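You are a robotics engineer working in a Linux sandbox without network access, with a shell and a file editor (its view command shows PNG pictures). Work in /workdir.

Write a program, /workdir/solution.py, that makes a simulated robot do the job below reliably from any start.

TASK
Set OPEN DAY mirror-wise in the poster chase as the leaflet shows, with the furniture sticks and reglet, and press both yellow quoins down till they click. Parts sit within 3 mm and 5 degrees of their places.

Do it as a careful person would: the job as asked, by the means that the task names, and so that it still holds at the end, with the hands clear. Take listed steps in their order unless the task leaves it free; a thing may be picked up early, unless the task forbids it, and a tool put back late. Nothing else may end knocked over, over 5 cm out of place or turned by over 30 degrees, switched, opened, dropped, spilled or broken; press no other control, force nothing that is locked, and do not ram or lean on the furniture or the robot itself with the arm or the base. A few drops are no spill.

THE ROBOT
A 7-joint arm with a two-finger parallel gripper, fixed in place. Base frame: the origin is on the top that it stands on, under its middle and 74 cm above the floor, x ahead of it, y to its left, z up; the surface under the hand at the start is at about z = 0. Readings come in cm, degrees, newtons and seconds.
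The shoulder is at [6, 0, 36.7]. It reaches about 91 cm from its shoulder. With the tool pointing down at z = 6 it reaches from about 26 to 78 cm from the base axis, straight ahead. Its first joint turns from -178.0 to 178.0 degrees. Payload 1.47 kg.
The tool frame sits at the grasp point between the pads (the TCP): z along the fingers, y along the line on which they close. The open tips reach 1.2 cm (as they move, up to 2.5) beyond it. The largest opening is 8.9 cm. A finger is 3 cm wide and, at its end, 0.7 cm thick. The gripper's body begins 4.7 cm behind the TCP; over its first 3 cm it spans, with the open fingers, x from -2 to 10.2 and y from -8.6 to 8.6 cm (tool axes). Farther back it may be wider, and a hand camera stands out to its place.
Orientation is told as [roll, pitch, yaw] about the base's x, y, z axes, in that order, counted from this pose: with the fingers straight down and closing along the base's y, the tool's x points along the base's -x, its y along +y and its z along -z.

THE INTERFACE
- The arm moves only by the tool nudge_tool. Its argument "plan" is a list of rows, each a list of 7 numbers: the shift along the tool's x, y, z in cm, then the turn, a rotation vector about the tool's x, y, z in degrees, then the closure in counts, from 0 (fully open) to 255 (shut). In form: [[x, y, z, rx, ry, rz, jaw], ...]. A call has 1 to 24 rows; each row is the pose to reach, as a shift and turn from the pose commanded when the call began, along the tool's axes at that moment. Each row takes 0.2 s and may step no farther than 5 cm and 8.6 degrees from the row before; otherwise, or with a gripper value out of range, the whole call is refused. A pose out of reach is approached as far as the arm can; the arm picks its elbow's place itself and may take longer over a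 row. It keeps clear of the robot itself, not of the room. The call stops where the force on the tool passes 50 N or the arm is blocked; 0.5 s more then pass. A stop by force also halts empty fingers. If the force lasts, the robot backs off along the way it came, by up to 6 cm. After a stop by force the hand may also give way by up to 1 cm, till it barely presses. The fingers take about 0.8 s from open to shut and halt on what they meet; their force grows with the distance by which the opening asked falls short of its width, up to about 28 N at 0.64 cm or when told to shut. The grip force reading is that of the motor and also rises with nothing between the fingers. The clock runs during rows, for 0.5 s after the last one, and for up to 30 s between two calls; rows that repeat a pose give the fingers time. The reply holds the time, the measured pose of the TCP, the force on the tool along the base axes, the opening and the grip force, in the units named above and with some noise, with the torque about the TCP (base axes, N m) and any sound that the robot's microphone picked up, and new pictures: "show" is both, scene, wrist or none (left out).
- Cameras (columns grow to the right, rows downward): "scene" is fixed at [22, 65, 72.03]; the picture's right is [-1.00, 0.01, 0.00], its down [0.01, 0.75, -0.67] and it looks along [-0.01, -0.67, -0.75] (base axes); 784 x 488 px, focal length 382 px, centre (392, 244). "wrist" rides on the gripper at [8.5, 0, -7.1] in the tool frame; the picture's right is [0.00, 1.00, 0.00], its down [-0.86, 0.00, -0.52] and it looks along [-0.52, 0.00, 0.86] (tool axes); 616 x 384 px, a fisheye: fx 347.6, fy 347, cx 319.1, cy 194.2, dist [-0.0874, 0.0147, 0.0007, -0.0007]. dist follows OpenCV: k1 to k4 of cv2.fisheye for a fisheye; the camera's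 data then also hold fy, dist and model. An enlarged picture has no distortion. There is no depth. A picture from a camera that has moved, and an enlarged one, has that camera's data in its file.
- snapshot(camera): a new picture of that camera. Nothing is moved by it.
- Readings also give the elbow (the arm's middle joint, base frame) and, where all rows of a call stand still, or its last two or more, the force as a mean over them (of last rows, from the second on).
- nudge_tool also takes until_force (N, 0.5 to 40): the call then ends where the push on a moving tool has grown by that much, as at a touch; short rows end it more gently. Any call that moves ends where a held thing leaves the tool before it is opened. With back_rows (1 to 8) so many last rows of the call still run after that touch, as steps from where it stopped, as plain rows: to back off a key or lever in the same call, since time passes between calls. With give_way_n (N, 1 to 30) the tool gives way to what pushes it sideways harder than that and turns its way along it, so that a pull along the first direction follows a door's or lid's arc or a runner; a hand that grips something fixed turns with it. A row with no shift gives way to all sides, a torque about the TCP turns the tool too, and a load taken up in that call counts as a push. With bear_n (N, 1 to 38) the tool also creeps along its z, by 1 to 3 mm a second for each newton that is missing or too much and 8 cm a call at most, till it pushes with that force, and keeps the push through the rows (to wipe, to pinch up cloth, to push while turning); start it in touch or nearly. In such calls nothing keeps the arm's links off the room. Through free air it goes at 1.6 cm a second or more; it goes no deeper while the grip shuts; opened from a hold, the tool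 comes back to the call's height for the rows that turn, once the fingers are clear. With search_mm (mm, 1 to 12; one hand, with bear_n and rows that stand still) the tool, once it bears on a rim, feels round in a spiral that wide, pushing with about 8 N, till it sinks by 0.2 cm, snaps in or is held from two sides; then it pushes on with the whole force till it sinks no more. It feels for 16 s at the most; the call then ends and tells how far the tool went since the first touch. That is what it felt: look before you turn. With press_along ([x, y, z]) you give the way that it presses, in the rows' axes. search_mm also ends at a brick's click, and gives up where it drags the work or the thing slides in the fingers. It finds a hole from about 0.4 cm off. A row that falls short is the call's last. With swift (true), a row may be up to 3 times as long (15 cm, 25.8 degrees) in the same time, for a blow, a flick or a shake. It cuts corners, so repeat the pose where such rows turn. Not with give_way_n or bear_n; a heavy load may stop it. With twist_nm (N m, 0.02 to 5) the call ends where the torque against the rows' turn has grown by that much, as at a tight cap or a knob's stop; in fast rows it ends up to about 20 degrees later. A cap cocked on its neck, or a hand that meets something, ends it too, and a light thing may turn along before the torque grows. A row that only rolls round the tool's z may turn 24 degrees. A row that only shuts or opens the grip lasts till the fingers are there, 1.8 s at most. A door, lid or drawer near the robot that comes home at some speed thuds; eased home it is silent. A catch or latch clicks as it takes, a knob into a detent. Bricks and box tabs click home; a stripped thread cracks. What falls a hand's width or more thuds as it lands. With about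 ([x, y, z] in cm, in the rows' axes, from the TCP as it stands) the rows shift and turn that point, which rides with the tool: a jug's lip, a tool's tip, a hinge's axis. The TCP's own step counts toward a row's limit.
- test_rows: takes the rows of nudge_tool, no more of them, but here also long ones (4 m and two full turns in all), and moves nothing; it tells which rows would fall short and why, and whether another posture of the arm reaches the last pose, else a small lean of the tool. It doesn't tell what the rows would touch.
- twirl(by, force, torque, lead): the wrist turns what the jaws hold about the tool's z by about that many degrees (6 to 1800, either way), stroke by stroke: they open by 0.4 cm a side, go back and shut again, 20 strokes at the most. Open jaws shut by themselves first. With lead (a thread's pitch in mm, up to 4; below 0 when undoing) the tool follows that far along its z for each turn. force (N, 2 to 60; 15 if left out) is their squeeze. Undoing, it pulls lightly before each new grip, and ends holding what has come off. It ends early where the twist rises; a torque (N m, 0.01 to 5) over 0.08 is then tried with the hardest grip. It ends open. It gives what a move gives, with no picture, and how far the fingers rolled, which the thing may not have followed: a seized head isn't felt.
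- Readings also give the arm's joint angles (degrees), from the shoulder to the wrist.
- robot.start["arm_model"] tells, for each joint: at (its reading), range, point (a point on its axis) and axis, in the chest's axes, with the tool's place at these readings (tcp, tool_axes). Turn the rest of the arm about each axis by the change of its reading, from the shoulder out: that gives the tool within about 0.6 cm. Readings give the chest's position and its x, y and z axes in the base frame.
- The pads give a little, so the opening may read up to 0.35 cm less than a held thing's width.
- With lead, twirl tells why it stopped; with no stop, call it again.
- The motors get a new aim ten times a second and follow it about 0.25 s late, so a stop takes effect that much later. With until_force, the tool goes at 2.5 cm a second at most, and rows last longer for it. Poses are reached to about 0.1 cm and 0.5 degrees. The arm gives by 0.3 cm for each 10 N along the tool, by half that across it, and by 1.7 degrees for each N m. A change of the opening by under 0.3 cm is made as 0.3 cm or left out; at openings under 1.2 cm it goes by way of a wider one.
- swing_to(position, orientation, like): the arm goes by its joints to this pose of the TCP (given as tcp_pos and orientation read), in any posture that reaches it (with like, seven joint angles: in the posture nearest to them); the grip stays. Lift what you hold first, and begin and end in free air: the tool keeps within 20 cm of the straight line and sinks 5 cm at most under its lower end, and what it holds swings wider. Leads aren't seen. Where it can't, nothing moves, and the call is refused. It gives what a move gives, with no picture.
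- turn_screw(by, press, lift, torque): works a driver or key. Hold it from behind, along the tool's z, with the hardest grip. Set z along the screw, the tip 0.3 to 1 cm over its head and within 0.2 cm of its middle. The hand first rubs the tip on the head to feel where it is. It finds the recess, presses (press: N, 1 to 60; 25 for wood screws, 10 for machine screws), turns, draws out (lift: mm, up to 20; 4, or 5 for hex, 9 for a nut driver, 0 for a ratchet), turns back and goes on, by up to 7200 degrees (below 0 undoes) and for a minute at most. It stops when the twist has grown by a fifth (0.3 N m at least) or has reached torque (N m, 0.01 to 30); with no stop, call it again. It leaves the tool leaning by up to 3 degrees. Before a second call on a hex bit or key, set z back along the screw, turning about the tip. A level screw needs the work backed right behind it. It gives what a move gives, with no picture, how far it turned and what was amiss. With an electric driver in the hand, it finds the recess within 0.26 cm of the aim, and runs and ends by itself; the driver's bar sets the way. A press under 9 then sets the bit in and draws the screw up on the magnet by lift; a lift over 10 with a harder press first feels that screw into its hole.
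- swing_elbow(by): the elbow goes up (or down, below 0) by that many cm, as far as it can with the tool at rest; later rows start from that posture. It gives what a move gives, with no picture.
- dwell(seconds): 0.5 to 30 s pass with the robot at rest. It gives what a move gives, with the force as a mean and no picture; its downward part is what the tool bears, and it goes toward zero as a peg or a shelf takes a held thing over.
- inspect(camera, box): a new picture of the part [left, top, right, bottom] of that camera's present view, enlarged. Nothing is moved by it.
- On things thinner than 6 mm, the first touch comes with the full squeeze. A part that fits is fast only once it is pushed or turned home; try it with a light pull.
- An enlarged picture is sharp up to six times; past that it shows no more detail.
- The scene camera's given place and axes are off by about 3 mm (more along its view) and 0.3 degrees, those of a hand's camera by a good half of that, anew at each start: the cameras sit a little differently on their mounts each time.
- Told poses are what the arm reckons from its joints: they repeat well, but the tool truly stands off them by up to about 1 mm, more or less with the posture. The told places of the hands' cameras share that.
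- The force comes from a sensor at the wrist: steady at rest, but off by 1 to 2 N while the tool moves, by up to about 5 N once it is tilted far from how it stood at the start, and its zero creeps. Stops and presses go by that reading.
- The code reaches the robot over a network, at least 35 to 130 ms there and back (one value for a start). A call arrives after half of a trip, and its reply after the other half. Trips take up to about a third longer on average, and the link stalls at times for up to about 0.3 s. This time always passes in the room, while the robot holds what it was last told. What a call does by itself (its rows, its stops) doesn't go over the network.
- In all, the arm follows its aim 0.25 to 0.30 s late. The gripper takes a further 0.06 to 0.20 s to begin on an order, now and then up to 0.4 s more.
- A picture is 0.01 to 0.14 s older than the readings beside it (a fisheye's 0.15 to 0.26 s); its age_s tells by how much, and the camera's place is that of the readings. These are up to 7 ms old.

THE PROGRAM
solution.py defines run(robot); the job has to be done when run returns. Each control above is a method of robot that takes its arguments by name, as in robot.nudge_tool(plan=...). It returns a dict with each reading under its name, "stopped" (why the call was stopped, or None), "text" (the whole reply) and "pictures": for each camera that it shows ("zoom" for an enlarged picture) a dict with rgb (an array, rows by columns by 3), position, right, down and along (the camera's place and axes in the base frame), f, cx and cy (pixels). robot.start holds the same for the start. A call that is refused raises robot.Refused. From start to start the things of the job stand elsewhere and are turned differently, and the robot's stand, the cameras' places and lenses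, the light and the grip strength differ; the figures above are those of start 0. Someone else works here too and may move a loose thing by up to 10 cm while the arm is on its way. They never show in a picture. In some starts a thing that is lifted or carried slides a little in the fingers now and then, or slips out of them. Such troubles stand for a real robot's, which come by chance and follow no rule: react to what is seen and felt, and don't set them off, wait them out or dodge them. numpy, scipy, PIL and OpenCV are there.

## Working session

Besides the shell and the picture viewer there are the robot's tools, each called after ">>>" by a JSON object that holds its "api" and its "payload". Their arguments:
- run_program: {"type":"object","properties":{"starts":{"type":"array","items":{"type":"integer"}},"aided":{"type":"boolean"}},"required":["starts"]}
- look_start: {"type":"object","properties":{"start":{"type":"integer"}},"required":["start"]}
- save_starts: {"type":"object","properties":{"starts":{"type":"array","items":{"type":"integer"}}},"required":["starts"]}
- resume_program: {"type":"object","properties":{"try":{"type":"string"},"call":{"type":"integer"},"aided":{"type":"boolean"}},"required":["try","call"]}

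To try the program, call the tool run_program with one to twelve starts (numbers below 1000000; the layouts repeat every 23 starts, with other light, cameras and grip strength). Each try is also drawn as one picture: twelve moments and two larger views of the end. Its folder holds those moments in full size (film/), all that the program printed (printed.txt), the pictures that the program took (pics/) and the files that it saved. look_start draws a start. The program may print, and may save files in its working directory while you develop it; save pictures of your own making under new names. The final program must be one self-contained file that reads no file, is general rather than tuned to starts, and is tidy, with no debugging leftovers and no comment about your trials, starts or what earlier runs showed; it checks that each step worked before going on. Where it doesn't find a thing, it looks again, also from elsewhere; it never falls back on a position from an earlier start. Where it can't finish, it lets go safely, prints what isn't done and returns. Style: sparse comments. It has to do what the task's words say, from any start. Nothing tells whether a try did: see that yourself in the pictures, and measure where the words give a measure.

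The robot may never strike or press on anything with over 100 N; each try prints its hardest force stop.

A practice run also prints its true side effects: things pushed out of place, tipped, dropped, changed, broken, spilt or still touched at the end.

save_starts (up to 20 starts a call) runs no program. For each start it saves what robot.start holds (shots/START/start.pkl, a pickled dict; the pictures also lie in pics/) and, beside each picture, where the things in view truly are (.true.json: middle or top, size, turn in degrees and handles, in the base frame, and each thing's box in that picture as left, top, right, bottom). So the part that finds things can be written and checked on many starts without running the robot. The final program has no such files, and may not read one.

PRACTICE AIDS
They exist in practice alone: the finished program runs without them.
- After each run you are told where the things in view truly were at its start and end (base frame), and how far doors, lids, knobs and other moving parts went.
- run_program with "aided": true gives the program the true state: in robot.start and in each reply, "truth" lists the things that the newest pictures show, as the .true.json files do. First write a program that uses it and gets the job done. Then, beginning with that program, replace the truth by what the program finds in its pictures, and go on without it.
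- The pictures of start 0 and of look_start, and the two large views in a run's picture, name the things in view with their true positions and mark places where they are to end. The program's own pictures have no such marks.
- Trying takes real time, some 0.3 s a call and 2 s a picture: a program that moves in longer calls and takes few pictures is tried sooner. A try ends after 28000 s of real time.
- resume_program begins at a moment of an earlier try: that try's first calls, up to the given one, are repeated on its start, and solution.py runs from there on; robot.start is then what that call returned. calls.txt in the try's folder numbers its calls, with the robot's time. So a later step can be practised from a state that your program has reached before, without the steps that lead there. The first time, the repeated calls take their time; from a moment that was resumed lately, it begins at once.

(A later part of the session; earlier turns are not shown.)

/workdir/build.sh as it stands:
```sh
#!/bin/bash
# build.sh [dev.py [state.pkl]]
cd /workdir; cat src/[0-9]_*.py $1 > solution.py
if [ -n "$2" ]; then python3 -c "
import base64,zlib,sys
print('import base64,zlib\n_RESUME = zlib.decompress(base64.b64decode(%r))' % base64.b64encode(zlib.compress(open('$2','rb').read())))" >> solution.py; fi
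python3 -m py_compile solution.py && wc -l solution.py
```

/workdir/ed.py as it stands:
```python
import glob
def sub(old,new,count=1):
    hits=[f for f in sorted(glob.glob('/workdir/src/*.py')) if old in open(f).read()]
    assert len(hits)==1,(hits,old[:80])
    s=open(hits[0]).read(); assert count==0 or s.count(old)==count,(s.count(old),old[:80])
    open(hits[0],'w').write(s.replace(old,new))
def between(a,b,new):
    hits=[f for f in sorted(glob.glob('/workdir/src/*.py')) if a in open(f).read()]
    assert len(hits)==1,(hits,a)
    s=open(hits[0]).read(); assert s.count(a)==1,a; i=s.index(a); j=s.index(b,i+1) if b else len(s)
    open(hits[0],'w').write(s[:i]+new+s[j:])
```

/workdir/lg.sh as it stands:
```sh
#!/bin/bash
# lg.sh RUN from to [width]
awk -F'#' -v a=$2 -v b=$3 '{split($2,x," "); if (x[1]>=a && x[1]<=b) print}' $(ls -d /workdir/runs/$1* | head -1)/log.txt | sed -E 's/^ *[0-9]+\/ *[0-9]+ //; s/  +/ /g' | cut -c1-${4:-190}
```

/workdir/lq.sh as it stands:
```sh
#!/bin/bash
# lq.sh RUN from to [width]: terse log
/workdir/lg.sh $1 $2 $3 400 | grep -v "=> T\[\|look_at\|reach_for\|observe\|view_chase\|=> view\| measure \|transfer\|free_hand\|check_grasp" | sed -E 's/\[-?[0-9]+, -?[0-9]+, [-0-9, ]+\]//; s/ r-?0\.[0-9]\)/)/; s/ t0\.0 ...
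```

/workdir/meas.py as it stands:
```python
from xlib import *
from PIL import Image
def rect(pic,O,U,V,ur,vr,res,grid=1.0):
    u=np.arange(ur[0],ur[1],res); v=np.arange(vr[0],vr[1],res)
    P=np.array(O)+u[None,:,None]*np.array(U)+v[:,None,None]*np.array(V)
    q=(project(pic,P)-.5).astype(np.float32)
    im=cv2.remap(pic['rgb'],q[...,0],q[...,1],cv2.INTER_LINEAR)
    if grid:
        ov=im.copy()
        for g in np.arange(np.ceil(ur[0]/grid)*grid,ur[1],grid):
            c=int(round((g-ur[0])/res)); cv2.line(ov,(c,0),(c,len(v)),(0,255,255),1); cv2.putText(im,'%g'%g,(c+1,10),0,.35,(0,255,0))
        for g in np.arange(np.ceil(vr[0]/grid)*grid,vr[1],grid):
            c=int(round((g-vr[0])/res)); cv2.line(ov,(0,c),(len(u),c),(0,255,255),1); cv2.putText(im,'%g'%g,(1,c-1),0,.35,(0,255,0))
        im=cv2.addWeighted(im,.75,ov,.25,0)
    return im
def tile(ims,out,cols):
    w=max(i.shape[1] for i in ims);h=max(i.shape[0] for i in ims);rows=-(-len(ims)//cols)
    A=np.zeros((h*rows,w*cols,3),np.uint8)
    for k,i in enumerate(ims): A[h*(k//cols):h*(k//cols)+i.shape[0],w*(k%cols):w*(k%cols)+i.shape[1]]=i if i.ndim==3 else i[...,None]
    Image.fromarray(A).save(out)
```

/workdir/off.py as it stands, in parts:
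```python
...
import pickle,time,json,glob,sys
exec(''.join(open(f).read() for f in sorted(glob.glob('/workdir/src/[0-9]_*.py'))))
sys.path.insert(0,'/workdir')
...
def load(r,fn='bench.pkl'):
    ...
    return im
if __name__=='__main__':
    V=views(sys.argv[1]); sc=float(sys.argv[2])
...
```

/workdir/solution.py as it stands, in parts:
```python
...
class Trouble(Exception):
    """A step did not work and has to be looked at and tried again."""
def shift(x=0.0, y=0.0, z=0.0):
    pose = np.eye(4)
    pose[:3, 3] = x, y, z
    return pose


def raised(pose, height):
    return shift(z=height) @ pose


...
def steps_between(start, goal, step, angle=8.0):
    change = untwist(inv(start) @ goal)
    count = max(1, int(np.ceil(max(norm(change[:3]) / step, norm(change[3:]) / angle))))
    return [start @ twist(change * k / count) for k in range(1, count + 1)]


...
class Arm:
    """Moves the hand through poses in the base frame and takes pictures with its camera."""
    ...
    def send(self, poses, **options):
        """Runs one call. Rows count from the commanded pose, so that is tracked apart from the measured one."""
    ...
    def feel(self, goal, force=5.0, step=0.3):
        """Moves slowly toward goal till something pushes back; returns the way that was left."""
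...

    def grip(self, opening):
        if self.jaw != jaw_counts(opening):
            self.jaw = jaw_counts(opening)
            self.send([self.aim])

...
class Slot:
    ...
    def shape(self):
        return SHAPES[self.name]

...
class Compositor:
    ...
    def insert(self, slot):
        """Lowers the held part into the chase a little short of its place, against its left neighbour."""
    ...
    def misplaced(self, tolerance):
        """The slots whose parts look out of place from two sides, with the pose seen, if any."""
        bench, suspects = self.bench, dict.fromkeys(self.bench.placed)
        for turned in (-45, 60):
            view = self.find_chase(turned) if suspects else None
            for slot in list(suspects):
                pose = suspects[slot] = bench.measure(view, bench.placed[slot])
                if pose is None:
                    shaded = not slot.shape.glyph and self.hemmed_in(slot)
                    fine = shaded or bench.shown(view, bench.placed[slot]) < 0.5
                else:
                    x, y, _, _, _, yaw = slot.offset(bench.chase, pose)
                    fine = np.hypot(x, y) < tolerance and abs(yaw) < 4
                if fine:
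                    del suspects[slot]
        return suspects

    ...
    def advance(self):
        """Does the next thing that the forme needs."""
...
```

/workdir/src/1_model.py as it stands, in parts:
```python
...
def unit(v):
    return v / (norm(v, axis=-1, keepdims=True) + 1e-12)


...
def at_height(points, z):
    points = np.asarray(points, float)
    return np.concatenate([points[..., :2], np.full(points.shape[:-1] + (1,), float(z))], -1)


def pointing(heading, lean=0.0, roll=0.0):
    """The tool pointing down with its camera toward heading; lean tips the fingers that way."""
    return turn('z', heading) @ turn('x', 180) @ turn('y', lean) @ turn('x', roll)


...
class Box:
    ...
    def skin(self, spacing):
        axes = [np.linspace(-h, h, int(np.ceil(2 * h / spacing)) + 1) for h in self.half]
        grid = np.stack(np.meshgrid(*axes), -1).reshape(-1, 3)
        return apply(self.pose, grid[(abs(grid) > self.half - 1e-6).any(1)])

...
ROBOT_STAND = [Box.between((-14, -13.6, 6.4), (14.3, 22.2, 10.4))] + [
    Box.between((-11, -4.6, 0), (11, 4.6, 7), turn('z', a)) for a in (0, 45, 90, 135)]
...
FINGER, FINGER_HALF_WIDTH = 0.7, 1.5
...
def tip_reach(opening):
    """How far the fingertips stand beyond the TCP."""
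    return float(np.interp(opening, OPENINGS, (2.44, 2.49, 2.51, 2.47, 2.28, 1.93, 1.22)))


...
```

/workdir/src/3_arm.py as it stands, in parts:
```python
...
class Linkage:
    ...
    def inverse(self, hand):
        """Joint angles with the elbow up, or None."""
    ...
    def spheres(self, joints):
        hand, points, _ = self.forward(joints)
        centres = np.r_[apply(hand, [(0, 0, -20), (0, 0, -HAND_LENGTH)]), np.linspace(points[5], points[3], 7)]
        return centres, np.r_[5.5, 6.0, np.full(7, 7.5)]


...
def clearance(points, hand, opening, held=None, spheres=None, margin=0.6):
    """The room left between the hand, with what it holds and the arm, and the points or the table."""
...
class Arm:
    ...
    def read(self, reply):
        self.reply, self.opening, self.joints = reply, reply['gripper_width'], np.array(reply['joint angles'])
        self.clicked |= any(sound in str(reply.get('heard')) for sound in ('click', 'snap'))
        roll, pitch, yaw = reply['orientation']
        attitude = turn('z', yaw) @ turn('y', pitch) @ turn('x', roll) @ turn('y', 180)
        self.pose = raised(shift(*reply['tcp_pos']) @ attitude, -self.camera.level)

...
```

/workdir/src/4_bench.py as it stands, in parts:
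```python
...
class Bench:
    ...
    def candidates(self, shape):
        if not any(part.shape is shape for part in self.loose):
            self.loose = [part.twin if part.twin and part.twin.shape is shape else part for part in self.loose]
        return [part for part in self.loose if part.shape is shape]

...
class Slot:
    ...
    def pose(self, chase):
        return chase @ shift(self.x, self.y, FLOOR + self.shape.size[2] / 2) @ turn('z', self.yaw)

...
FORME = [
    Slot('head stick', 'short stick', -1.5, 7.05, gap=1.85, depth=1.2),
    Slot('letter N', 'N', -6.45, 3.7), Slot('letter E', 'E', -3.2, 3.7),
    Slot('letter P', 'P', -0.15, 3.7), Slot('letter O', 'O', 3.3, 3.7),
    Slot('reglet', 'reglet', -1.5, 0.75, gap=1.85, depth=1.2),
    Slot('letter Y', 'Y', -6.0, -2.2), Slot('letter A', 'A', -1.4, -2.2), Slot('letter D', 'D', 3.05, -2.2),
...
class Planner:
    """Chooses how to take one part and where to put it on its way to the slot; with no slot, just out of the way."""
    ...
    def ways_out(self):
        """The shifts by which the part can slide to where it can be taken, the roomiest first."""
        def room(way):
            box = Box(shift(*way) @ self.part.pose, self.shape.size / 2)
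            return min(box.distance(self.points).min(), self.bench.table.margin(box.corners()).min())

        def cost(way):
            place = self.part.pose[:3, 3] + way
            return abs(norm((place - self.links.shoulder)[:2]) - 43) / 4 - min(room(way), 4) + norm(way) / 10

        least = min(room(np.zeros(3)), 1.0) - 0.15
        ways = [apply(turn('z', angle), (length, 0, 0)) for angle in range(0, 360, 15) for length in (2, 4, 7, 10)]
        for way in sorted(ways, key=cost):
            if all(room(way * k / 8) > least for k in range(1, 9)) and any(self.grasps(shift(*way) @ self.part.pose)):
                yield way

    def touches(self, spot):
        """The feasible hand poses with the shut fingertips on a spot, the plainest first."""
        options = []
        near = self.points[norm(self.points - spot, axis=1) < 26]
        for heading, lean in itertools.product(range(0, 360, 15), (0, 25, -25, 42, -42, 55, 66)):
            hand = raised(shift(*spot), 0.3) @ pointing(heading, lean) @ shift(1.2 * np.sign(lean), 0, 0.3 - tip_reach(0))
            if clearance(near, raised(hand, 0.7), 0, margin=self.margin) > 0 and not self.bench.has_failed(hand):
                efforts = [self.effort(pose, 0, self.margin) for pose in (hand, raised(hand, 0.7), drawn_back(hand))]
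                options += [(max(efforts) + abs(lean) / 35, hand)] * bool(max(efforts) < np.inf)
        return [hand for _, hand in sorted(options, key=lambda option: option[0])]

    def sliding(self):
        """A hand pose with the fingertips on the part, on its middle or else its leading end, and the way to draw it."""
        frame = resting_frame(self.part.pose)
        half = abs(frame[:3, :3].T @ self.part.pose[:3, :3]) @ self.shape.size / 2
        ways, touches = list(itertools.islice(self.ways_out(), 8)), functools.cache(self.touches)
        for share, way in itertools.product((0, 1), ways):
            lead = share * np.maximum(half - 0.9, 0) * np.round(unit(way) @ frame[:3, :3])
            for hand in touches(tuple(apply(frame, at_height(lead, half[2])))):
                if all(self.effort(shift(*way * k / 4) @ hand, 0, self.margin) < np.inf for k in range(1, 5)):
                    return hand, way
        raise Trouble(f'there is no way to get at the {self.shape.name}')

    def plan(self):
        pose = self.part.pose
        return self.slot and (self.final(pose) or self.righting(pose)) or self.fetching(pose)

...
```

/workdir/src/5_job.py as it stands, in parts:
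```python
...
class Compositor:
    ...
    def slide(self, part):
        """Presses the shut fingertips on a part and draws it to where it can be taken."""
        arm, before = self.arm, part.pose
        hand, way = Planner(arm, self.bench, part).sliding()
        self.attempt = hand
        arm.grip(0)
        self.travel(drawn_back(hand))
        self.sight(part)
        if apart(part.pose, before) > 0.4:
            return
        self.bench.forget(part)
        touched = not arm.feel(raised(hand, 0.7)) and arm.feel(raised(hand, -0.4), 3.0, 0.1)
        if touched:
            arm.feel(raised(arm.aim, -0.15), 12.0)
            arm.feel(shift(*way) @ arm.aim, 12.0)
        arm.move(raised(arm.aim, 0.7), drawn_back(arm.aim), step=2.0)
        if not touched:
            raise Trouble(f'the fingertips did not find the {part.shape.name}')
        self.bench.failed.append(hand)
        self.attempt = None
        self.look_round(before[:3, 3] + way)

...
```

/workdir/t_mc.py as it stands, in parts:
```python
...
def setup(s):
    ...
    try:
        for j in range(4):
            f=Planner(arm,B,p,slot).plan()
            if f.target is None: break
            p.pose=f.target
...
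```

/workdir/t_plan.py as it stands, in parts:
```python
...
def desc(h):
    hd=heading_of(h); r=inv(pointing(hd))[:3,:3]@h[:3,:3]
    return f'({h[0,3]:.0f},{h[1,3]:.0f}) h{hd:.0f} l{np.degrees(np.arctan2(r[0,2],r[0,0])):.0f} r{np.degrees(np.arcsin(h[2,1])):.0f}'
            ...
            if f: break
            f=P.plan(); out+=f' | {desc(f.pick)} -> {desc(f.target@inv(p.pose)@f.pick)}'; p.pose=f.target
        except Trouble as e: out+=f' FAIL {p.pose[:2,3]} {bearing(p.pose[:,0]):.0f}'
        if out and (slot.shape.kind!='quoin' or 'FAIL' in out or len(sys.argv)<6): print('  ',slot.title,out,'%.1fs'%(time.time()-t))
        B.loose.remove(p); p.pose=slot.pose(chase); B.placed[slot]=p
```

```bash
cd /workdir && ./lq.sh 020_start26 0 16 170 | grep -v recognise; ./lg.sh 020_start26 88 96 200 | grep -v "recognise view[0-9]* .* \[\[0\.[6-9]"; grep -n "TROUBLE\|REFUSED" runs/020_start26/log.txt
```

```text
#1 . dwell 0 H(26.75,20.95,24.95 h16.7 l-14.8) w 8.88  
#1 advance 
#1 pick short quoinP(13.71,18.44,0.65 y141.0 t90.0) short quoin
#1 !! TROUBLE there is no room to take the short quoin
#1 slide short quoinP(13.71,18.44,0.65 y141.0 t90.0)
#2 . nudge 1 H(26.75,20.95,24.94 h16.7 l-14.8) w 0.0  
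#3 . swing 0 H(18.91,18.43,9.85 h0.1 l-42.0) w 0.0  
#3 sight short quoinP(13.71,18.44,0.65 y141.0 t90.0)
#5 . nudge 24 5.0 H(14.25,18.49,4.68 h0.2 l-42.0) w 0.0  
#6 . nudge 11 3.0 H(14.27,18.46,4.07 h0.1 l-42.0) w 0.0  stopped in row 8: F 
#7 . nudge 1 12.0 H(14.27,18.46,4.06 h0.2 l-42.0) w 0.0 F [-0.9, 0.1, 3.9]  
#8 . nudge 24 12.0 H(16.52,19.78,4.06 h0.2 l-42.6) w 0.0 F [-0.6, 1.2, 5.5]  stopped in row 12: F 
#9 . nudge 6 H(21.12,19.69,9.82 h0.2 l-42.1) w 0.0  
#9 look_round [19.77 21.94 0.65]
#10 . swing 0 H(30.98,24.33,24.91 h12.8 l-15.0) w 0.0  
#11 . nudge 1 H(30.99,24.33,24.89 h12.8 l-15.1) w 8.88  
#12 advance 
#12 pick short quoinP(15.01,19.21,0.65 y142.3 t90.0) short quoin
#12 !! TROUBLE there is no room to take the short quoin
#12 slide short quoinP(15.01,19.21,0.65 y142.3 t90.0)
#13 . nudge 1 H(30.99,24.33,24.88 h12.8 l-15.1) w 0.0  
#14 . swing 0 H(17.86,19.20,11.07 h0.2 l-25.1) w 0.0  
#14 sight short quoinP(15.01,19.21,0.65 y142.3 t90.0)
#16 . nudge 24 5.0 H(14.86,19.18,4.77 h0.2 l-25.1) w 0.0  
#88 . nudge 22 25 H(38.34,8.88,4.96 h89.8 l-0.0 r-0.1) w 0.0 F [-0.7, -0.3, 1.6] [14, 18, 0, 154, -1, 6, -73] stopped in row 11: F {'heard': 'snap'}
#89 . nudge 2 H(38.29,8.90,8.83 h89.8 l-0.0 r0.0) w 0.0 F [-0.2, 0.0, -0.4] [13, 9, 2, 156, -1, 14, -73] 
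#89 finish 
#89 free_hand 
#90 . dwell 0 H(38.31,8.90,8.83 h89.8 l-0.0 r0.0) w 0.0 F [0.0, 0.1, -0.3] [13, 9, 2, 156, -1, 14, -73] 
#90 misplaced 0.33
#90 find_chase -45
#90 view_chase 15 -45
#91 . swing 0 H(45.87,8.89,15.04 h-32.5 l0.2 r-0.1) w 0.0 F [-0.3, 0.1, -0.2] [14, 7, -1, 141, 0, 30, 45] 
#92 . nudge 1 H(45.87,8.89,15.03 h-32.5 l0.2 r-0.1) w 8.83 F [-0.4, 0.0, -0.3] [14, 7, -1, 141, 0, 30, 45] 
#93 view_chase => view16
#93 fit [-0.05 0.01 -0. -0. -0. -0.03] 0.68
#93 find_chase => view16
#93 measure view16 short stickP(47.44,1.83,1.20 y179.9 t0.0) => P(47.51,1.77,1.20 y-0.0 t0.0)
#93 measure view16 NP(52.39,5.17,1.55 y179.9 t0.0) => P(52.35,5.13,1.55 y0.2 t0.0)
#93 measure view16 EP(49.14,5.18,1.55 y179.9 t0.0) => P(49.12,5.19,1.55 y179.9 t0.0)
#93 measure view16 PP(46.09,5.19,1.55 y179.9 t0.0) => P(46.05,5.21,1.55 y179.7 t0.0)
#93 measure view16 OP(42.64,5.19,1.55 y179.9 t0.0) => P(42.57,5.20,1.55 y-0.4 t0.0)
#93 recognise view16 [47.45 8.13 1.2 ] => [[0.50 reglet P(47.49,8.29,1.20 y178.5 t0.0)]]
#93 measure view16 regletP(47.45,8.13,1.20 y179.9 t0.0) => P(47.49,8.29,1.20 y178.5 t0.0)
#93 measure view16 YP(51.96,11.07,1.55 y179.9 t0.0) => P(51.96,11.15,1.55 y179.8 t0.0)
#93 measure view16 AP(47.36,11.08,1.55 y179.9 t0.0) => P(47.32,11.15,1.55 y179.8 t0.0)
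#93 measure view16 DP(42.91,11.09,1.55 y179.9 t0.0) => P(42.78,11.15,1.55 y-180.0 t0.0)
#93 measure view16 short stickP(47.46,14.43,1.20 y179.9 t0.0) => P(47.54,14.67,1.20 y-0.4 t0.0)
#93 measure view16 long stickP(39.90,8.90,1.20 y-90.1 t0.0) => P(39.68,8.85,1.20 y89.7 t0.0)
#93 recognise view16 [47.47 16. 1.45] => [[0.57 long quoin P(47.36,16.66,1.45 y-0.2 t0.0)]]
#93 measure view16 long quoinP(47.47,16.00,1.45 y179.9 t0.0) => P(47.36,16.66,1.45 y-0.2 t0.0)
#93 recognise view16 [38.39 8.9 1.45] => [[0.48 short quoin P(38.18,8.90,1.45 y90.0 t0.0)]]
#93 measure view16 short quoinP(38.39,8.90,1.45 y-90.1 t0.0) => None
#93 hemmed_in short quoin
#93 hemmed_in => False
#93 find_chase 60
#93 view_chase 15 60
#94 . swing 0 H(45.95,8.90,14.99 h72.6 l0.1 r0.1) w 8.83 F [-0.2, -0.1, -0.1] [11, 7, 1, 141, 0, 30, -59] 
#95 view_chase => view17
#95 fit [-0.01 -0.03 -0. -0. -0. -0.09] 0.85
#95 find_chase => view17
#95 measure view17 long quoinP(47.49,16.03,1.45 y179.8 t0.0) => P(47.48,16.04,1.45 y-0.6 t0.0)
#95 recognise view17 [38.4 8.94 1.45] => [[0.52 short quoin P(38.10,8.82,1.45 y95.4 t0.0)]]
#95 measure view17 short quoinP(38.40,8.94,1.45 y-90.2 t0.0) => P(38.10,8.82,1.45 y95.4 t0.0)
#95 misplaced => [[short quoin P(38.10,8.82,1.45 y95.4 t0.0)]]
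#96 . nudge 4 H(45.94,8.88,24.06 h72.4 l0.1 r0.1) w 8.83 F [-0.1, 0.1, -0.4] [10, -4, 1, 137, 0, 46, -60] 
6:   889/ 554 #1          !! TROUBLE there is no room to take the short quoin
30:   910/ 568 #12          !! TROUBLE there is no room to take the short quoin
54:   932/ 585 #23          !! TROUBLE there is no room to take the short quoin
120:  1009/ 662 #58        REFUSED swing_to it found no way there; nothing moved
```

```bash
cd /workdir && ./lg.sh 020_start26 16 36 190 | grep -v "recognise\|look_at\|observe\|transfer\|reach_for"; grep -n "" runs/020_start26/calls.txt | sed -n '571,575p' | cut -c1-400
```

```text
#16 . nudge 24 5.0 H(14.86,19.18,4.77 h0.2 l-25.1 r0.0) w 0.0 F [-0.5, 0.2, 0.1] [40, 13, 13, 163, 43, 25, 11] 
#17 . nudge 12 3.0 H(14.85,19.18,4.09 h0.2 l-25.1 r0.0) w 0.0 F [-0.7, 0.3, 0.7] [40, 15, 13, 162, 44, 23, 9] stopped in row 10: F 
#18 . nudge 1 12.0 H(14.85,19.18,4.08 h0.2 l-25.1 r0.0) w 0.0 F [-1.3, -0.2, 4.1] [40, 15, 13, 162, 44, 23, 9] 
#19 . nudge 17 12.0 H(16.00,19.54,4.07 h0.1 l-25.0 r0.0) w 0.0 F [0.0, 0.2, 3.6] [40, 16, 12, 160, 41, 24, 10] stopped in row 7: F 
#20 . nudge 6 H(18.88,19.47,10.95 h0.2 l-25.1 r0.0) w 0.0 F [-0.5, 0.3, -0.3] [38, 0, 6, 160, 27, 41, 20] 
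#20 look_round [24.67 21.8 0.65]
#21 . swing 0 H(36.11,22.57,24.90 h4.4 l-15.1 r-0.3) w 0.0 F [-0.4, 0.2, 0.1] [31, -1, 1, 131, 8, 64, 23] 
#22 . nudge 1 H(36.16,22.49,24.90 h4.5 l-14.9 r0.1) w 8.88 F [-0.4, 0.2, -0.1] [31, -1, 1, 131, 7, 64, 24] 
#23 advance 
#23 pick short quoinP(15.85,19.42,0.65 y142.3 t90.0) short quoin
#23 !! TROUBLE there is no room to take the short quoin
#23 slide short quoinP(15.85,19.42,0.65 y142.3 t90.0)
#24 . nudge 1 H(36.15,22.49,24.89 h4.5 l-14.9 r0.1) w 0.0 F [-0.5, 0.3, -0.1] [31, -1, 1, 131, 7, 64, 24] 
#25 . swing 0 H(18.53,20.13,11.08 h15.0 l-24.8 r0.0) w 0.0 F [-0.3, 0.2, 0.0] [38, 1, 9, 157, 19, 43, 16] 
#25 sight short quoinP(15.85,19.42,0.65 y142.3 t90.0)
#27 . nudge 24 5.0 H(15.72,19.36,4.75 h15.0 l-24.9 r0.0) w 0.0 F [-0.4, 0.2, 0.0] [45, 14, 8, 160, 29, 28, 10] 
#28 . nudge 12 3.0 H(15.70,19.37,4.11 h15.0 l-24.9 r0.0) w 0.0 F [-0.5, 0.1, 0.2] [45, 16, 8, 159, 30, 26, 9] stopped in row 10: F 
#29 . nudge 1 12.0 H(15.72,19.37,4.09 h15.0 l-24.8 r0.0) w 0.0 F [-0.6, -0.3, 3.5] [45, 16, 8, 159, 30, 26, 9] 
#30 . nudge 17 12.0 H(16.77,19.64,4.10 h15.1 l-25.1 r0.0) w 0.0 F [-0.1, 0.1, 4.1] [45, 17, 7, 157, 28, 27, 9] stopped in row 6: F 
#31 . nudge 6 H(19.53,20.37,10.97 h15.1 l-25.2 r0.0) w 0.0 F [-0.4, 0.1, -0.3] [43, 3, 3, 155, 18, 44, 16] 
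#31 look_round [25.51 22.01 0.65]
#32 . swing 0 H(36.92,22.59,24.92 h3.6 l-15.1 r0.2) w 0.0 F [-0.5, 0.2, -0.2] [35, 0, -3, 129, 7, 64, 24] 
#33 . nudge 1 H(36.97,22.49,24.90 h3.6 l-15.1 r0.2) w 8.88 F [-0.3, 0.2, -0.2] [35, 0, -3, 129, 7, 64, 24] 
#34 advance 
#34 pick short quoinP(16.73,19.60,0.65 y142.5 t90.0) short quoin
#35 . swing 0 H(21.56,15.86,10.71 h-37.9 l-30.0 r-0.3) w 8.88 F [-0.4, 0.5, -0.2] [32, -2, -5, 166, 45, 39, 23] 
#36 . nudge 1 H(21.56,15.87,10.70 h-37.3 l-30.0 r-0.2) w 5.47 F [-0.4, 0.4, -0.4] [32, -2, -5, 166, 44, 39, 23] 
#36 sight short quoinP(16.73,19.60,0.65 y142.5 t90.0)
571:571 900.9 s nudge_tool
572:572 901.7 s nudge_tool
573:573 904.7 s nudge_tool
574:574 906.5 s nudge_tool
575:575 908.0 s swing_to
```

```bash
cd /workdir && python3 - <<'E'
import sys; sys.path.insert(0,'/workdir')
from ed import *
sub("""            arm.feel(raised(arm.aim, -0.15), 12.0)
            arm.feel(shift(*way) @ arm.aim, 12.0)
""","""            arm.wipe(shift(*way) @ arm.aim)
""")
sub("""    def grip(self, opening):""","""    def wipe(self, goal):
        \"\"\"Moves to goal while bearing down lightly.\"\"\"
        poses = [self.aim] * 2 + steps_between(self.aim, goal, 0.5)
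        reason = self.send(poses, bear_n=4.0, press_along=(-self.aim[2, :3]).tolist())
        if reason:
            raise Trouble(reason)

    def grip(self, opening):""")
sub("""        bench, suspects = self.bench, dict.fromkeys(self.bench.placed)
""","""        bench, suspects = self.bench, {slot: None for slot in self.bench.placed if slot.shape.kind != 'quoin'}
""")
E
./build.sh dev.py runs/019_start26/trouble565.pkl; cat >> solution.py <<'E'
def _experiment(c):
    for _ in range(2): c.advance()
    c.calibrated = False
E
```

```text
2131 solution.py
```

>>> {"api": "resume_program", "payload": {"try": "019_start26", "call": 565}}

```text
start 26: the program ran to its end; ended at 935 s after 23 calls; force stops 0; side effects: none; picture: runs/021_start26/film.png
truly, at the start (base frame, cm): poster chase middle [46.0, 9.0, 1.0], turned 180.0 degrees; letter o block middle [62.5, 9.5, 1.2], turned -24.0 degrees; letter p block middle [72.0, 22.0, 1.2], turned 127.0 degrees; letter e block middle [85.6, -11.6, 1.2], turned -146.0 degrees; letter n block middle [65.4, -9.5, 1.2], turned 80.0 degrees; letter d block middle [74.2, -8.4, 1.2], turned 148.0 degrees; letter a block middle [52.4, 24.2, 1.2], turned 149.0 degrees; letter y block middle [73.5, 9.1, 1.2], turned -169.0 degrees; short furniture stick middle [25.9, -4.2, 0.8], turned -55.0 degrees; short furniture stick middle [26.8, 17.0, 0.8], turned -170.0 degrees; thin reglet middle [54.3, -5.7, 0.8], turned -11.0 degrees; long furniture stick middle [20.6, 4.9, 0.8], turned -179.0 degrees; long quoin middle [12.9, 26.3, 0.6], turned 121.0 degrees; short quoin middle [15.7, 17.7, 0.6], turned -121.0 degrees; leaflet middle [35.3, -24.5, 13.3], turned -177.0 degrees; letter b block middle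 [63.0, 0.9, 1.2], turned -176.0 degrees
truly, at the end (base frame, cm): poster chase middle [46.0, 9.0, 1.0], turned 180.0 degrees; letter o block middle [42.7, 5.3, 1.6], turned 0.0 degrees; letter p block middle [46.1, 5.3, 1.6], turned -180.0 degrees; letter e block middle [49.2, 5.3, 1.6], turned 180.0 degrees; letter n block middle [52.4, 5.3, 1.6], turned 0.0 degrees; letter d block middle [42.9, 11.2, 1.6], turned -180.0 degrees; letter a block middle [47.4, 11.2, 1.6], turned -180.0 degrees; letter y block middle [52.0, 11.2, 1.6], turned -180.0 degrees; short furniture stick middle [47.5, 14.6, 1.2], turned 0.0 degrees; short furniture stick middle [47.5, 1.9, 1.2], turned 180.0 degrees; thin reglet middle [47.5, 8.3, 1.2], turned 0.0 degrees; long furniture stick middle [39.9, 9.0, 1.2], turned -90.0 degrees; long quoin middle [47.5, 16.2, 1.5], turned 180.0 degrees; short quoin middle [16.4, 19.4, 0.6], turned -129.0 degrees
not done: short quoin
done 12/13, clock 935, real 37, calls 23
```

```bash
cd /workdir && ./lg.sh 021_start26 4 30 260 | grep -v "recognise\|look_at\|observe\|transfer\|reach_for" | head -24
```

```text
#5 . nudge 24 5.0 H(14.19,18.46,4.70 h0.1 l-42.1 r0.0) w 0.0 F [-0.7, 0.4, 0.0] [29, 23, 12, 154, 33, 42, 8] 
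#6 . nudge 12 3.0 H(14.32,18.47,4.09 h0.0 l-42.1 r-0.1) w 0.0 F [-0.7, 0.3, 0.6] [29, 24, 12, 153, 34, 40, 8] stopped in row 9: F 
#7 . nudge 16 H(20.29,21.95,3.39 h0.1 l-42.1 r0.0) w 0.0 F [-0.7, 0.4, 0.0] [29, 30, 8, 140, 28, 47, 12] 
#8 . nudge 6 H(25.02,21.95,9.29 h0.0 l-42.0 r-0.1) w 0.0 F [-0.5, 0.3, -0.1] [27, 23, 6, 135, 22, 60, 15] 
#8 look_round [19.77 21.94 0.65]
#9 . swing 0 H(31.03,24.39,24.97 h12.8 l-14.9 r0.1) w 0.0 F [-0.2, 0.3, 0.3] [32, -6, 8, 136, 8, 64, 22] 
#10 . nudge 1 H(31.03,24.39,24.94 h12.8 l-15.0 r0.1) w 8.88 F [-0.2, 0.3, 0.1] [31, -6, 8, 136, 8, 64, 22] 
#11 advance 
#11 pick short quoinP(14.62,18.94,0.65 y141.4 t90.0) short quoin
#11 !! TROUBLE there is no room to take the short quoin
#11 slide short quoinP(14.62,18.94,0.65 y141.4 t90.0)
#12 . nudge 1 H(31.03,24.39,24.93 h12.8 l-15.0 r0.1) w 0.0 F [-0.3, 0.2, 0.1] [31, -6, 8, 136, 8, 64, 22] 
#13 . swing 0 H(19.13,21.52,9.89 h30.2 l-42.2 r0.3) w 0.0 F [-0.6, 0.1, 0.3] [43, 20, 5, 138, 11, 62, 9] 
#13 sight short quoinP(14.62,18.94,0.65 y141.4 t90.0)
#15 . nudge 24 5.0 H(15.05,19.22,4.65 h30.1 l-42.1 r0.3) w 0.0 F [-0.6, 0.1, 0.6] [44, 26, 7, 145, 14, 49, 8] 
#16 . nudge 11 3.0 H(15.06,19.23,4.07 h30.1 l-42.0 r0.3) w 0.0 F [-0.9, -0.1, 1.3] [44, 27, 7, 144, 14, 48, 8] stopped in row 8: F 
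#17 . nudge 22 H(24.76,21.81,2.93 h29.9 l-42.0 r0.2) w 0.0 F [-0.7, 0.2, 0.4] [40, 37, 2, 126, 8, 58, 6] 
#18 . nudge 6 H(28.79,24.09,8.81 h30.0 l-42.0 r0.2) w 0.0 F [-0.6, 0.0, 0.3] [39, 32, 2, 118, 7, 70, 7] 
#18 look_round [24.28 21.53 0.65]
#19 . swing 0 H(31.81,30.20,24.95 h49.6 l-15.1 r0.1) w 0.0 F [0.1, 0.2, 0.3] [43, 3, 6, 124, 0, 67, 0] 
#20 . nudge 1 H(31.82,30.15,24.92 h49.7 l-15.2 r0.1) w 8.88 F [-0.4, 0.3, 0.2] [43, 3, 6, 124, 0, 67, 0] 
#21 finish 
#21 free_hand 
#22 . dwell 0 H(31.82,30.15,24.92 h49.7 l-15.2 r0.1) w 8.88 F [-0.4, 0.3, 0.2] [43, 3, 6, 124, 0, 67, 0] 
```

```bash
cd /workdir && python3 - <<'E'
import sys; sys.path.insert(0,'/workdir')
from ed import *
sub("""            arm.wipe(shift(*way) @ arm.aim)
""","""            arm.feel(raised(arm.aim, -0.15), 25.0)
            arm.feel(shift(*way) @ arm.aim, 25.0, 0.25)
""")
between("    def wipe(self, goal):","    def grip(self, opening):","")
E
./build.sh dev.py runs/019_start26/trouble565.pkl; cat >> solution.py <<'E'
def _experiment(c):
    f = Arm.feel
    def feel(s, goal, force=5.0, step=0.3):
        if step != 0.25: return f(s, goal, force, step)
        for p in steps_between(s.aim, goal, 0.8): f(s, p, force, 0.2)
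    Arm.feel = feel
    for _ in range(1): c.advance()
    c.calibrated = False
E
```

```text
2125 solution.py
```

>>> {"api": "resume_program", "payload": {"try": "019_start26", "call": 565}}

```text
start 26: the program ran to its end; ended at 923 s after 22 calls; force stops 0; side effects: none; picture: runs/022_start26/film.png
truly, at the start (base frame, cm): poster chase middle [46.0, 9.0, 1.0], turned 180.0 degrees; letter o block middle [62.5, 9.5, 1.2], turned -24.0 degrees; letter p block middle [72.0, 22.0, 1.2], turned 127.0 degrees; letter e block middle [85.6, -11.6, 1.2], turned -146.0 degrees; letter n block middle [65.4, -9.5, 1.2], turned 80.0 degrees; letter d block middle [74.2, -8.4, 1.2], turned 148.0 degrees; letter a block middle [52.4, 24.2, 1.2], turned 149.0 degrees; letter y block middle [73.5, 9.1, 1.2], turned -169.0 degrees; short furniture stick middle [25.9, -4.2, 0.8], turned -55.0 degrees; short furniture stick middle [26.8, 17.0, 0.8], turned -170.0 degrees; thin reglet middle [54.3, -5.7, 0.8], turned -11.0 degrees; long furniture stick middle [20.6, 4.9, 0.8], turned -179.0 degrees; long quoin middle [12.9, 26.3, 0.6], turned 121.0 degrees; short quoin middle [15.7, 17.7, 0.6], turned -121.0 degrees; leaflet middle [35.3, -24.5, 13.3], turned -177.0 degrees; letter b block middle [63.0, 0.9, 1.2], turned -176.0 degrees
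truly, at the end (base frame, cm): poster chase middle [46.0, 9.0, 1.0], turned 180.0 degrees; letter o block middle [42.7, 5.3, 1.6], turned 0.0 degrees; letter p block middle [46.1, 5.3, 1.6], turned -180.0 degrees; letter e block middle [49.2, 5.3, 1.6], turned 180.0 degrees; letter n block middle [52.4, 5.3, 1.6], turned 0.0 degrees; letter d block middle [42.9, 11.2, 1.6], turned -180.0 degrees; letter a block middle [47.4, 11.2, 1.6], turned -180.0 degrees; letter y block middle [52.0, 11.2, 1.6], turned -180.0 degrees; short furniture stick middle [47.5, 14.6, 1.2], turned 0.0 degrees; short furniture stick middle [47.5, 1.9, 1.2], turned 180.0 degrees; thin reglet middle [47.5, 8.3, 1.2], turned 0.0 degrees; long furniture stick middle [39.9, 9.0, 1.2], turned -90.0 degrees; long quoin middle [47.5, 16.2, 1.5], turned 180.0 degrees; short quoin middle [16.8, 20.5, 0.6], turned -132.0 degrees
not done: short quoin
done 12/13, clock 923, real 26, calls 22
```

```bash
cd /workdir && ./lg.sh 022_start26 4 30 160 | grep -v "recognise\|look_at\|observe\|transfer\|reach_for" | head -16
```

```text
#5 . nudge 24 5.0 H(14.23,18.41,4.73 h0.3 l-42.1 r0.1) w 0.0 F [-0.5, 0.5, 0.0] [29, 23, 12, 154, 33, 42, 8] 
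#6 . nudge 12 3.0 H(14.33,18.42,4.09 h0.3 l-42.1 r0.1) w 0.0 F [-0.8, 0.3, 0.6] [29, 24, 12, 153, 33, 40, 8] stopped in row 10: F 
#7 . nudge 1 25.0 H(14.33,18.42,4.08 h0.3 l-42.1 r0.1) w 0.0 F [-0.9, 0.1, 4.0] [29, 24, 12, 153, 33, 41, 8] 
#8 . nudge 4 25.0 H(14.61,18.59,4.05 h0.1 l-42.7 r0.3) w 0.0 F [-4.8, -2.1, 8.3] [28, 25, 11, 152, 33, 42, 8] 
#9 . nudge 4 25.0 H(15.28,19.03,4.06 h0.0 l-42.6 r0.2) w 0.0 F [-5.0, -1.7, 8.3] [28, 25, 11, 151, 32, 42, 9] 
#10 . nudge 4 25.0 H(16.08,19.42,4.06 h-0.1 l-42.6 r0.2) w 0.0 F [-4.2, -2.0, 8.3] [29, 26, 11, 149, 31, 43, 10] 
#11 . nudge 4 25.0 H(16.78,19.92,4.06 h-0.1 l-42.4 r0.1) w 0.0 F [-3.4, -1.2, 5.4] [29, 26, 10, 148, 30, 44, 10] 
#12 . nudge 4 25.0 H(17.37,20.28,4.08 h-0.0 l-42.6 r0.3) w 0.0 F [-4.8, -2.1, 9.0] [29, 27, 10, 146, 30, 45, 11] 
#13 . nudge 4 25.0 H(18.13,20.74,4.09 h-0.1 l-42.5 r0.1) w 0.0 F [-3.8, -0.7, 6.2] [29, 27, 10, 145, 29, 45, 11] 
#14 . nudge 4 25.0 H(19.06,21.17,3.91 h-0.2 l-42.0 r0.0) w 0.0 F [-0.6, 0.3, 0.0] [29, 28, 9, 143, 28, 46, 12] 
#15 . nudge 4 25.0 H(19.65,21.54,3.89 h-0.2 l-42.0 r0.0) w 0.0 F [-0.7, 0.4, 0.0] [29, 29, 9, 142, 28, 46, 12] 
#16 . nudge 4 25.0 H(20.34,21.93,3.90 h-0.2 l-42.0 r0.0) w 0.0 F [-0.9, 0.2, -0.1] [29, 29, 9, 140, 27, 47, 12] 
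#17 . nudge 6 H(25.03,21.91,9.85 h-0.3 l-42.0 r-0.1) w 0.0 F [-0.6, 0.3, -0.2] [27, 22, 6, 135, 22, 60, 15] 
#17 look_round [19.77 21.94 0.65]
#18 . swing 0 H(30.99,24.41,25.00 h12.8 l-15.0 r0.1) w 0.0 F [-0.3, 0.2, -0.1] [31, -6, 8, 136, 8, 64, 22] 
#19 . nudge 1 H(30.96,24.36,24.88 h12.9 l-14.9 r0.1) w 8.88 F [-0.3, 0.2, -0.1] [31, -6, 8, 136, 8, 64, 22] 
```

```bash
cd /workdir && python3 - <<'E'
import sys; sys.path.insert(0,'/workdir')
from ed import *
sub("arm.feel(raised(arm.aim, -0.15), 25.0)","arm.feel(raised(arm.aim, -0.13), 25.0)")
sub("for length in (2, 4, 7, 10)]","for length in (2, 4, 7, 10)]")
sub("arm.feel(shift(*way) @ arm.aim, 25.0, 0.25)","arm.feel(shift(*way) @ arm.aim, 25.0)")
s=open('t_plan.py').read()
s=s.replace("""            f=P.plan(); out+=""","""            try: f=P.plan()
            except Cramped:
                h,w=P.sliding(); out+=f' | SLIDE {desc(h)} {w}'; p.pose=shift(*unit(w)*min(3.5,norm(w)))@p.pose; continue
            out+=""").replace("range(4):","range(7):").replace("'FAIL' in out","'FAIL' in out or 'SLIDE' in out")
open('t_plan.py','w').write(s)
s=open('t_mc.py').read()
s=s.replace("""            f=Planner(arm,B,p,slot).plan()
""","""            try: f=Planner(arm,B,p,slot).plan()
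            except Cramped:
                h,w=Planner(arm,B,p).sliding(); print('   ',n,slot.title,p.pose[:2,3],'slide',desc(h),w,'%.0fs'%(time.time()-t),flush=True); p.pose=shift(*unit(w)*min(3.5,norm(w)))@p.pose; continue
""").replace("range(4):","range(7):")
open('t_mc.py','w').write(s)
E
(timeout 550 python3 t_mc.py 1 400 > my/mc1.txt 2>&1 &) ; timeout 550 python3 t_plan.py 0 1 2 3 4 5 6 7 8 9 10 11 12 13 14 15 16 17 18 19 20 22 | grep -B1 "FAIL\|SLIDE" | cut -c1-220; sleep 200; cat my/mc1.txt | cut -c1-150
```

```text
Still running in the background as job /tmp/bash_jobs.1000/5077a74c7257 (pid 5237).
```

```bash
cat /tmp/bash_jobs.1000/5077a74c7257/stdout | cut -c1-200; cat /tmp/bash_jobs.1000/5077a74c7257/stderr | tail -5
```

```text
7 start 17 short quoin [ 7. 24.] -> [10. 17.] yaw -92 gap 5.1 step 0 there is  1s
22 start 9 short quoin [14. 29.] -> [11. 21.] yaw 30 gap 5.1 step 0 there is  1s
29 start 17 short quoin [ 7. 24.] -> [ 7. 17.] yaw -98 gap 4.0 step 0 there is  1s
    49 short quoin [16. 12.] slide (16,13) h15 l-42 r0 [7. 7. 0.] 1s
```

```bash
cd /workdir && export OMP_NUM_THREADS=1 OPENBLAS_NUM_THREADS=1; nohup python3 -u t_plan.py 3 0 1 2 4 5 6 7 8 9 10 11 12 13 14 15 16 17 18 19 20 22 > my/plan.txt 2>&1 &
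cd /workdir; export OMP_NUM_THREADS=1 OPENBLAS_NUM_THREADS=1; cat > t_a.py <<'E'
import sys; sys.argv=['',1,0]
from t_mc import *
np.set_printoptions(precision=1)
for s,k,old,new in pickle.load(open('my/mc1.pkl','rb')):
    arm,B=setup(s)
    for slot in FORME[:k]:
        for p in B.candidates(slot.shape)[:1]: B.loose.remove(p); p.pose=slot.pose(B.chase); B.placed[slot]=p
    p=B.candidates(FORME[k].shape)[0]; p.pose=new; P=Planner(arm,B,p)
    print(s,new[:2,3],'chase',B.chase[:2,3],list(itertools.islice(P.ways_out(),3)))
    spot=at_height(new[:3,3],1.3)
    for heading, lean in itertools.product(range(0, 360, 30), (55, 66,72)):
        hand = raised(shift(*spot), 0.3) @ pointing(heading, lean) @ shift(1.2 * np.sign(lean), 0, 0.3 - tip_reach(0))
        c=[clearance(P.points,raised(hand,z),0,margin=.65) for z in (0,.7)]; j=arm.links.inverse(hand)
        if c[0]>-.3: print('  ',heading,lean,np.array(c),j, '' if j is None else round(clearance(P.points,hand,0,None,arm.links.spheres(j)),1))
E
python3 t_a.py
```

```text
done 0
17 [10.  17.2] chase [33.2 31.8] [array([2.6, 9.7, 0. ]), array([ 0., 10.,  0.]), array([5. , 8.7, 0. ])]
   180 66 [-0.1 -0.7] None 
   180 72 [-0.  -0.1] None 
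   270 72 [-0.  -0.3] None 
9 [11.1 21.3] chase [49.   4.9] [array([5. , 8.7, 0. ]), array([7.1, 7.1, 0. ]), array([1.8, 6.8, 0. ])]
   180 66 [ 0.4 -0.3] None 
   180 72 [-0.   0.2] None 
   210 66 [ 0.4 -0.3] None 
   210 72 [-0.   0.2] None 
   240 55 [ 0.2 -0.1] None 
   240 66 [0.7 0.2] None 
   240 72 [-0.   0.5] None 
   270 55 [0.6 0. ] None 
   270 66 [1.  0.6] None 
   270 72 [-0.   0.7] None 
   300 66 [-0.1 -0. ] None 
   300 72 [-0.   0.2] None 
17 [ 7.5 16.6] chase [33.2 31.8] [array([2.6, 9.7, 0. ]), array([5. , 8.7, 0. ]), array([7.1, 7.1, 0. ])]
```

```bash
cd /workdir; export OMP_NUM_THREADS=1 OPENBLAS_NUM_THREADS=1; cat > t_a.py <<'E'
exec(open('/workdir/off.py').read().split("if __name__")[0].replace("exec(''.join(open(f).read()","exec(''.join(open(f).read().replace('return joints if inside.all() and abs(joints[6]) < 160 else None','return joints')"))
c=load('019_start26','state537.pkl'); L=c.arm.links; print(L.limits.T)
np.set_printoptions(precision=0)
for spot in ((11,21),(11.5,12),(11.5,-10),(5,20)):
  for heading in (120,150,180,210,240,270,300):
    hand = raised(shift(*spot,1.3), 0.3) @ pointing(heading, 66) @ shift(1.2, 0, 0.3 - tip_reach(0))
    if clearance(ROBOT_STAND[0].skin(1.),hand,0)>-.5: print(spot,heading,L.inverse(hand))
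E
python3 t_a.py; cat my/plan.txt | cut -c1-200
```

```text
[[-175. -116. -175.   -3. -175.  -95. -175.]
 [ 175.  118.  175.  181.  175.  178.  175.]]
(11, 21) 180 [  28.   44.    9.  135.   32.   64. -173.]
(11, 21) 210 [  47.   47.    5.  123.   18.   74. -172.]
(11, 21) 240 [  64.   50.    4.  115.    5.   80. -175.]
(11, 21) 270 [ 89.  50.  -5. 115.  -3.  81. 175.]
(11, 21) 300 [104.  48.  -5. 122. -16.  75. 173.]
(11.5, 12) 180 [  13.   42.    9.  142.   18.   60. -175.]
(11.5, -10) 120 [-52.  43.  -7. 136.   5.  68. 175.]
(11.5, -10) 150 [-33.  43.  -7. 138.  -5.  65. 175.]
(11.5, -10) 180 [-10.  42.  -9. 144. -14.  60. 175.]
(5, 20) 270 [  84.   49.    7.  118.   -4.   79. -175.]
START 3 14
   head stick  | (26,-5) h-55 l-15 r0 -> (25,24) h23 l-15 r0 0.3s
   letter E  | (84,-12) h34 l40 r0 -> (66,-13) h-73 l40 r0 0.2s
   side stick  | (21,5) h1 l-15 r0 -> (68,16) h-46 l-15 r0 0.8s
```

```bash
cd /workdir; cat my/plan.txt | cut -c1-200 | tail -5; ps aux --sort=-%cpu | head -5 | cut -c1-160
```

```text
START 3 14
   head stick  | (26,-5) h-55 l-15 r0 -> (25,24) h23 l-15 r0 0.3s
   letter E  | (84,-12) h34 l40 r0 -> (66,-13) h-73 l40 r0 0.2s
   side stick  | (21,5) h1 l-15 r0 -> (68,16) h-46 l-15 r0 0.8s
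USER       PID %CPU %MEM    VSZ   RSS TTY      STAT START   TIME COMMAND
root         1  0.4  0.3  65484 13644 ?        S<Ll 08:09   1:05 /process_api --firecracker-init --addr 0.0.0.0:2024 --max-ws-buffer-size 32768 --block-local-co
root      2611  0.3  0.0      0     0 ?        I    09:04   0:41 [kdamond.0]
```

```bash
cd /workdir; pkill -f t_plan; export OMP_NUM_THREADS=1 OPENBLAS_NUM_THREADS=1; python3 - <<'E'
import sys; sys.path.insert(0,'/workdir')
from ed import *
sub("""        for heading, lean in itertools.product(range(0, 360, 15), (0, 25, -25, 42, -42, 55, 66)):
            hand = raised(shift(*spot), 0.3) @ pointing(heading, lean) @ shift(1.2 * np.sign(lean), 0, 0.3 - tip_reach(0))
""","""        slants = ((0, 0), (25, 0), (-25, 0), (42, 0), (-42, 0), (55, 0), (0, 52), (0, -52))
        for heading, slant in itertools.product(range(0, 360, 15), slants):
            lowest = np.sign(slant) * (FINGER_HALF_WIDTH, -FINGER)
            hand = shift(*spot) @ pointing(heading, *slant) @ shift(*lowest, -tip_reach(0))
""")
sub("np.maximum(half - 0.9, 0)","np.maximum(half - 0.6, 0)")
sub("arm.feel(raised(hand, -0.4), 3.0, 0.1)","arm.feel(raised(hand, -0.55), 3.0, 0.1)")
E
timeout 200 python3 -m cProfile -s cumtime t_plan.py 3 | head -32 | cut -c1-200
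```

```text
START 3 14
   head stick  | (26,-5) h-55 l-15 r0 -> (25,24) h23 l-15 r0 0.4s
   letter E  | (84,-12) h34 l40 r0 -> (66,-13) h-73 l40 r0 0.2s
   side stick  | (21,5) h1 l-15 r0 -> (68,16) h-46 l-15 r0 1.0s
   long quoin  | (12,28) h121 l-15 r0 -> (39,26) h-173 l-15 r0 | (40,28) h-83 l60 r0 -> (29,26) h105 l-30 r0 30.0s
         13931767 function calls (13917107 primitive calls) in 33.443 seconds

   Ordered by: cumulative time

   ncalls  tottime  percall  cumtime  percall filename:lineno(function)
    382/1    0.033    0.000   33.463   33.463 {built-in method builtins.exec}
        1    0.001    0.001   33.463   33.463 t_plan.py:1(<module>)
        6    0.000    0.000   31.318    5.220 <string>:1452(plan)
      8/6    0.017    0.002   30.272    5.045 <string>:1386(destination)
     4841    0.608    0.000   29.574    0.006 <string>:1301(approach)
        5    0.000    0.000   29.183    5.837 <string>:1403(fetching)
       90    0.026    0.000   28.487    0.317 <string>:1359(righting)
  105/100    0.003    0.000   27.458    0.275 <string>:1376(prospect)
     1107    0.087    0.000   25.892    0.023 <string>:1334(grasps)
     6168    0.053    0.000   18.650    0.003 <string>:1295(effort)
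    12245    4.349    0.000   16.776    0.001 <string>:858(clearance)
   167200   10.994    0.000   10.994    0.000 {method 'reduce' of 'numpy.ufunc' objects}
     6184    0.012    0.000   10.803    0.002 {built-in method builtins.all}
     5084    0.012    0.000   10.496    0.002 <string>:1316(<genexpr>)
     6168    1.129    0.000    9.580    0.002 <string>:818(inverse)
    72931    0.037    0.000    7.941    0.000 {method 'max' of 'numpy.ndarray' objects}
    72946    0.022    0.000    7.904    0.000 _methods.py:41(_amax)
    42507    2.729    0.000    5.207    0.000 <string>:800(forward)
   122854    0.556    0.000    2.408    0.000 _linalg.py:2623(norm)
      129    0.007    0.000    2.089    0.016 <string>:1321(final)
   334900    2.059    0.000    2.059    0.000 {Rodrigues}
    31778    0.411    0.000    1.383    0.000 numeric.py:1556(cross)
```

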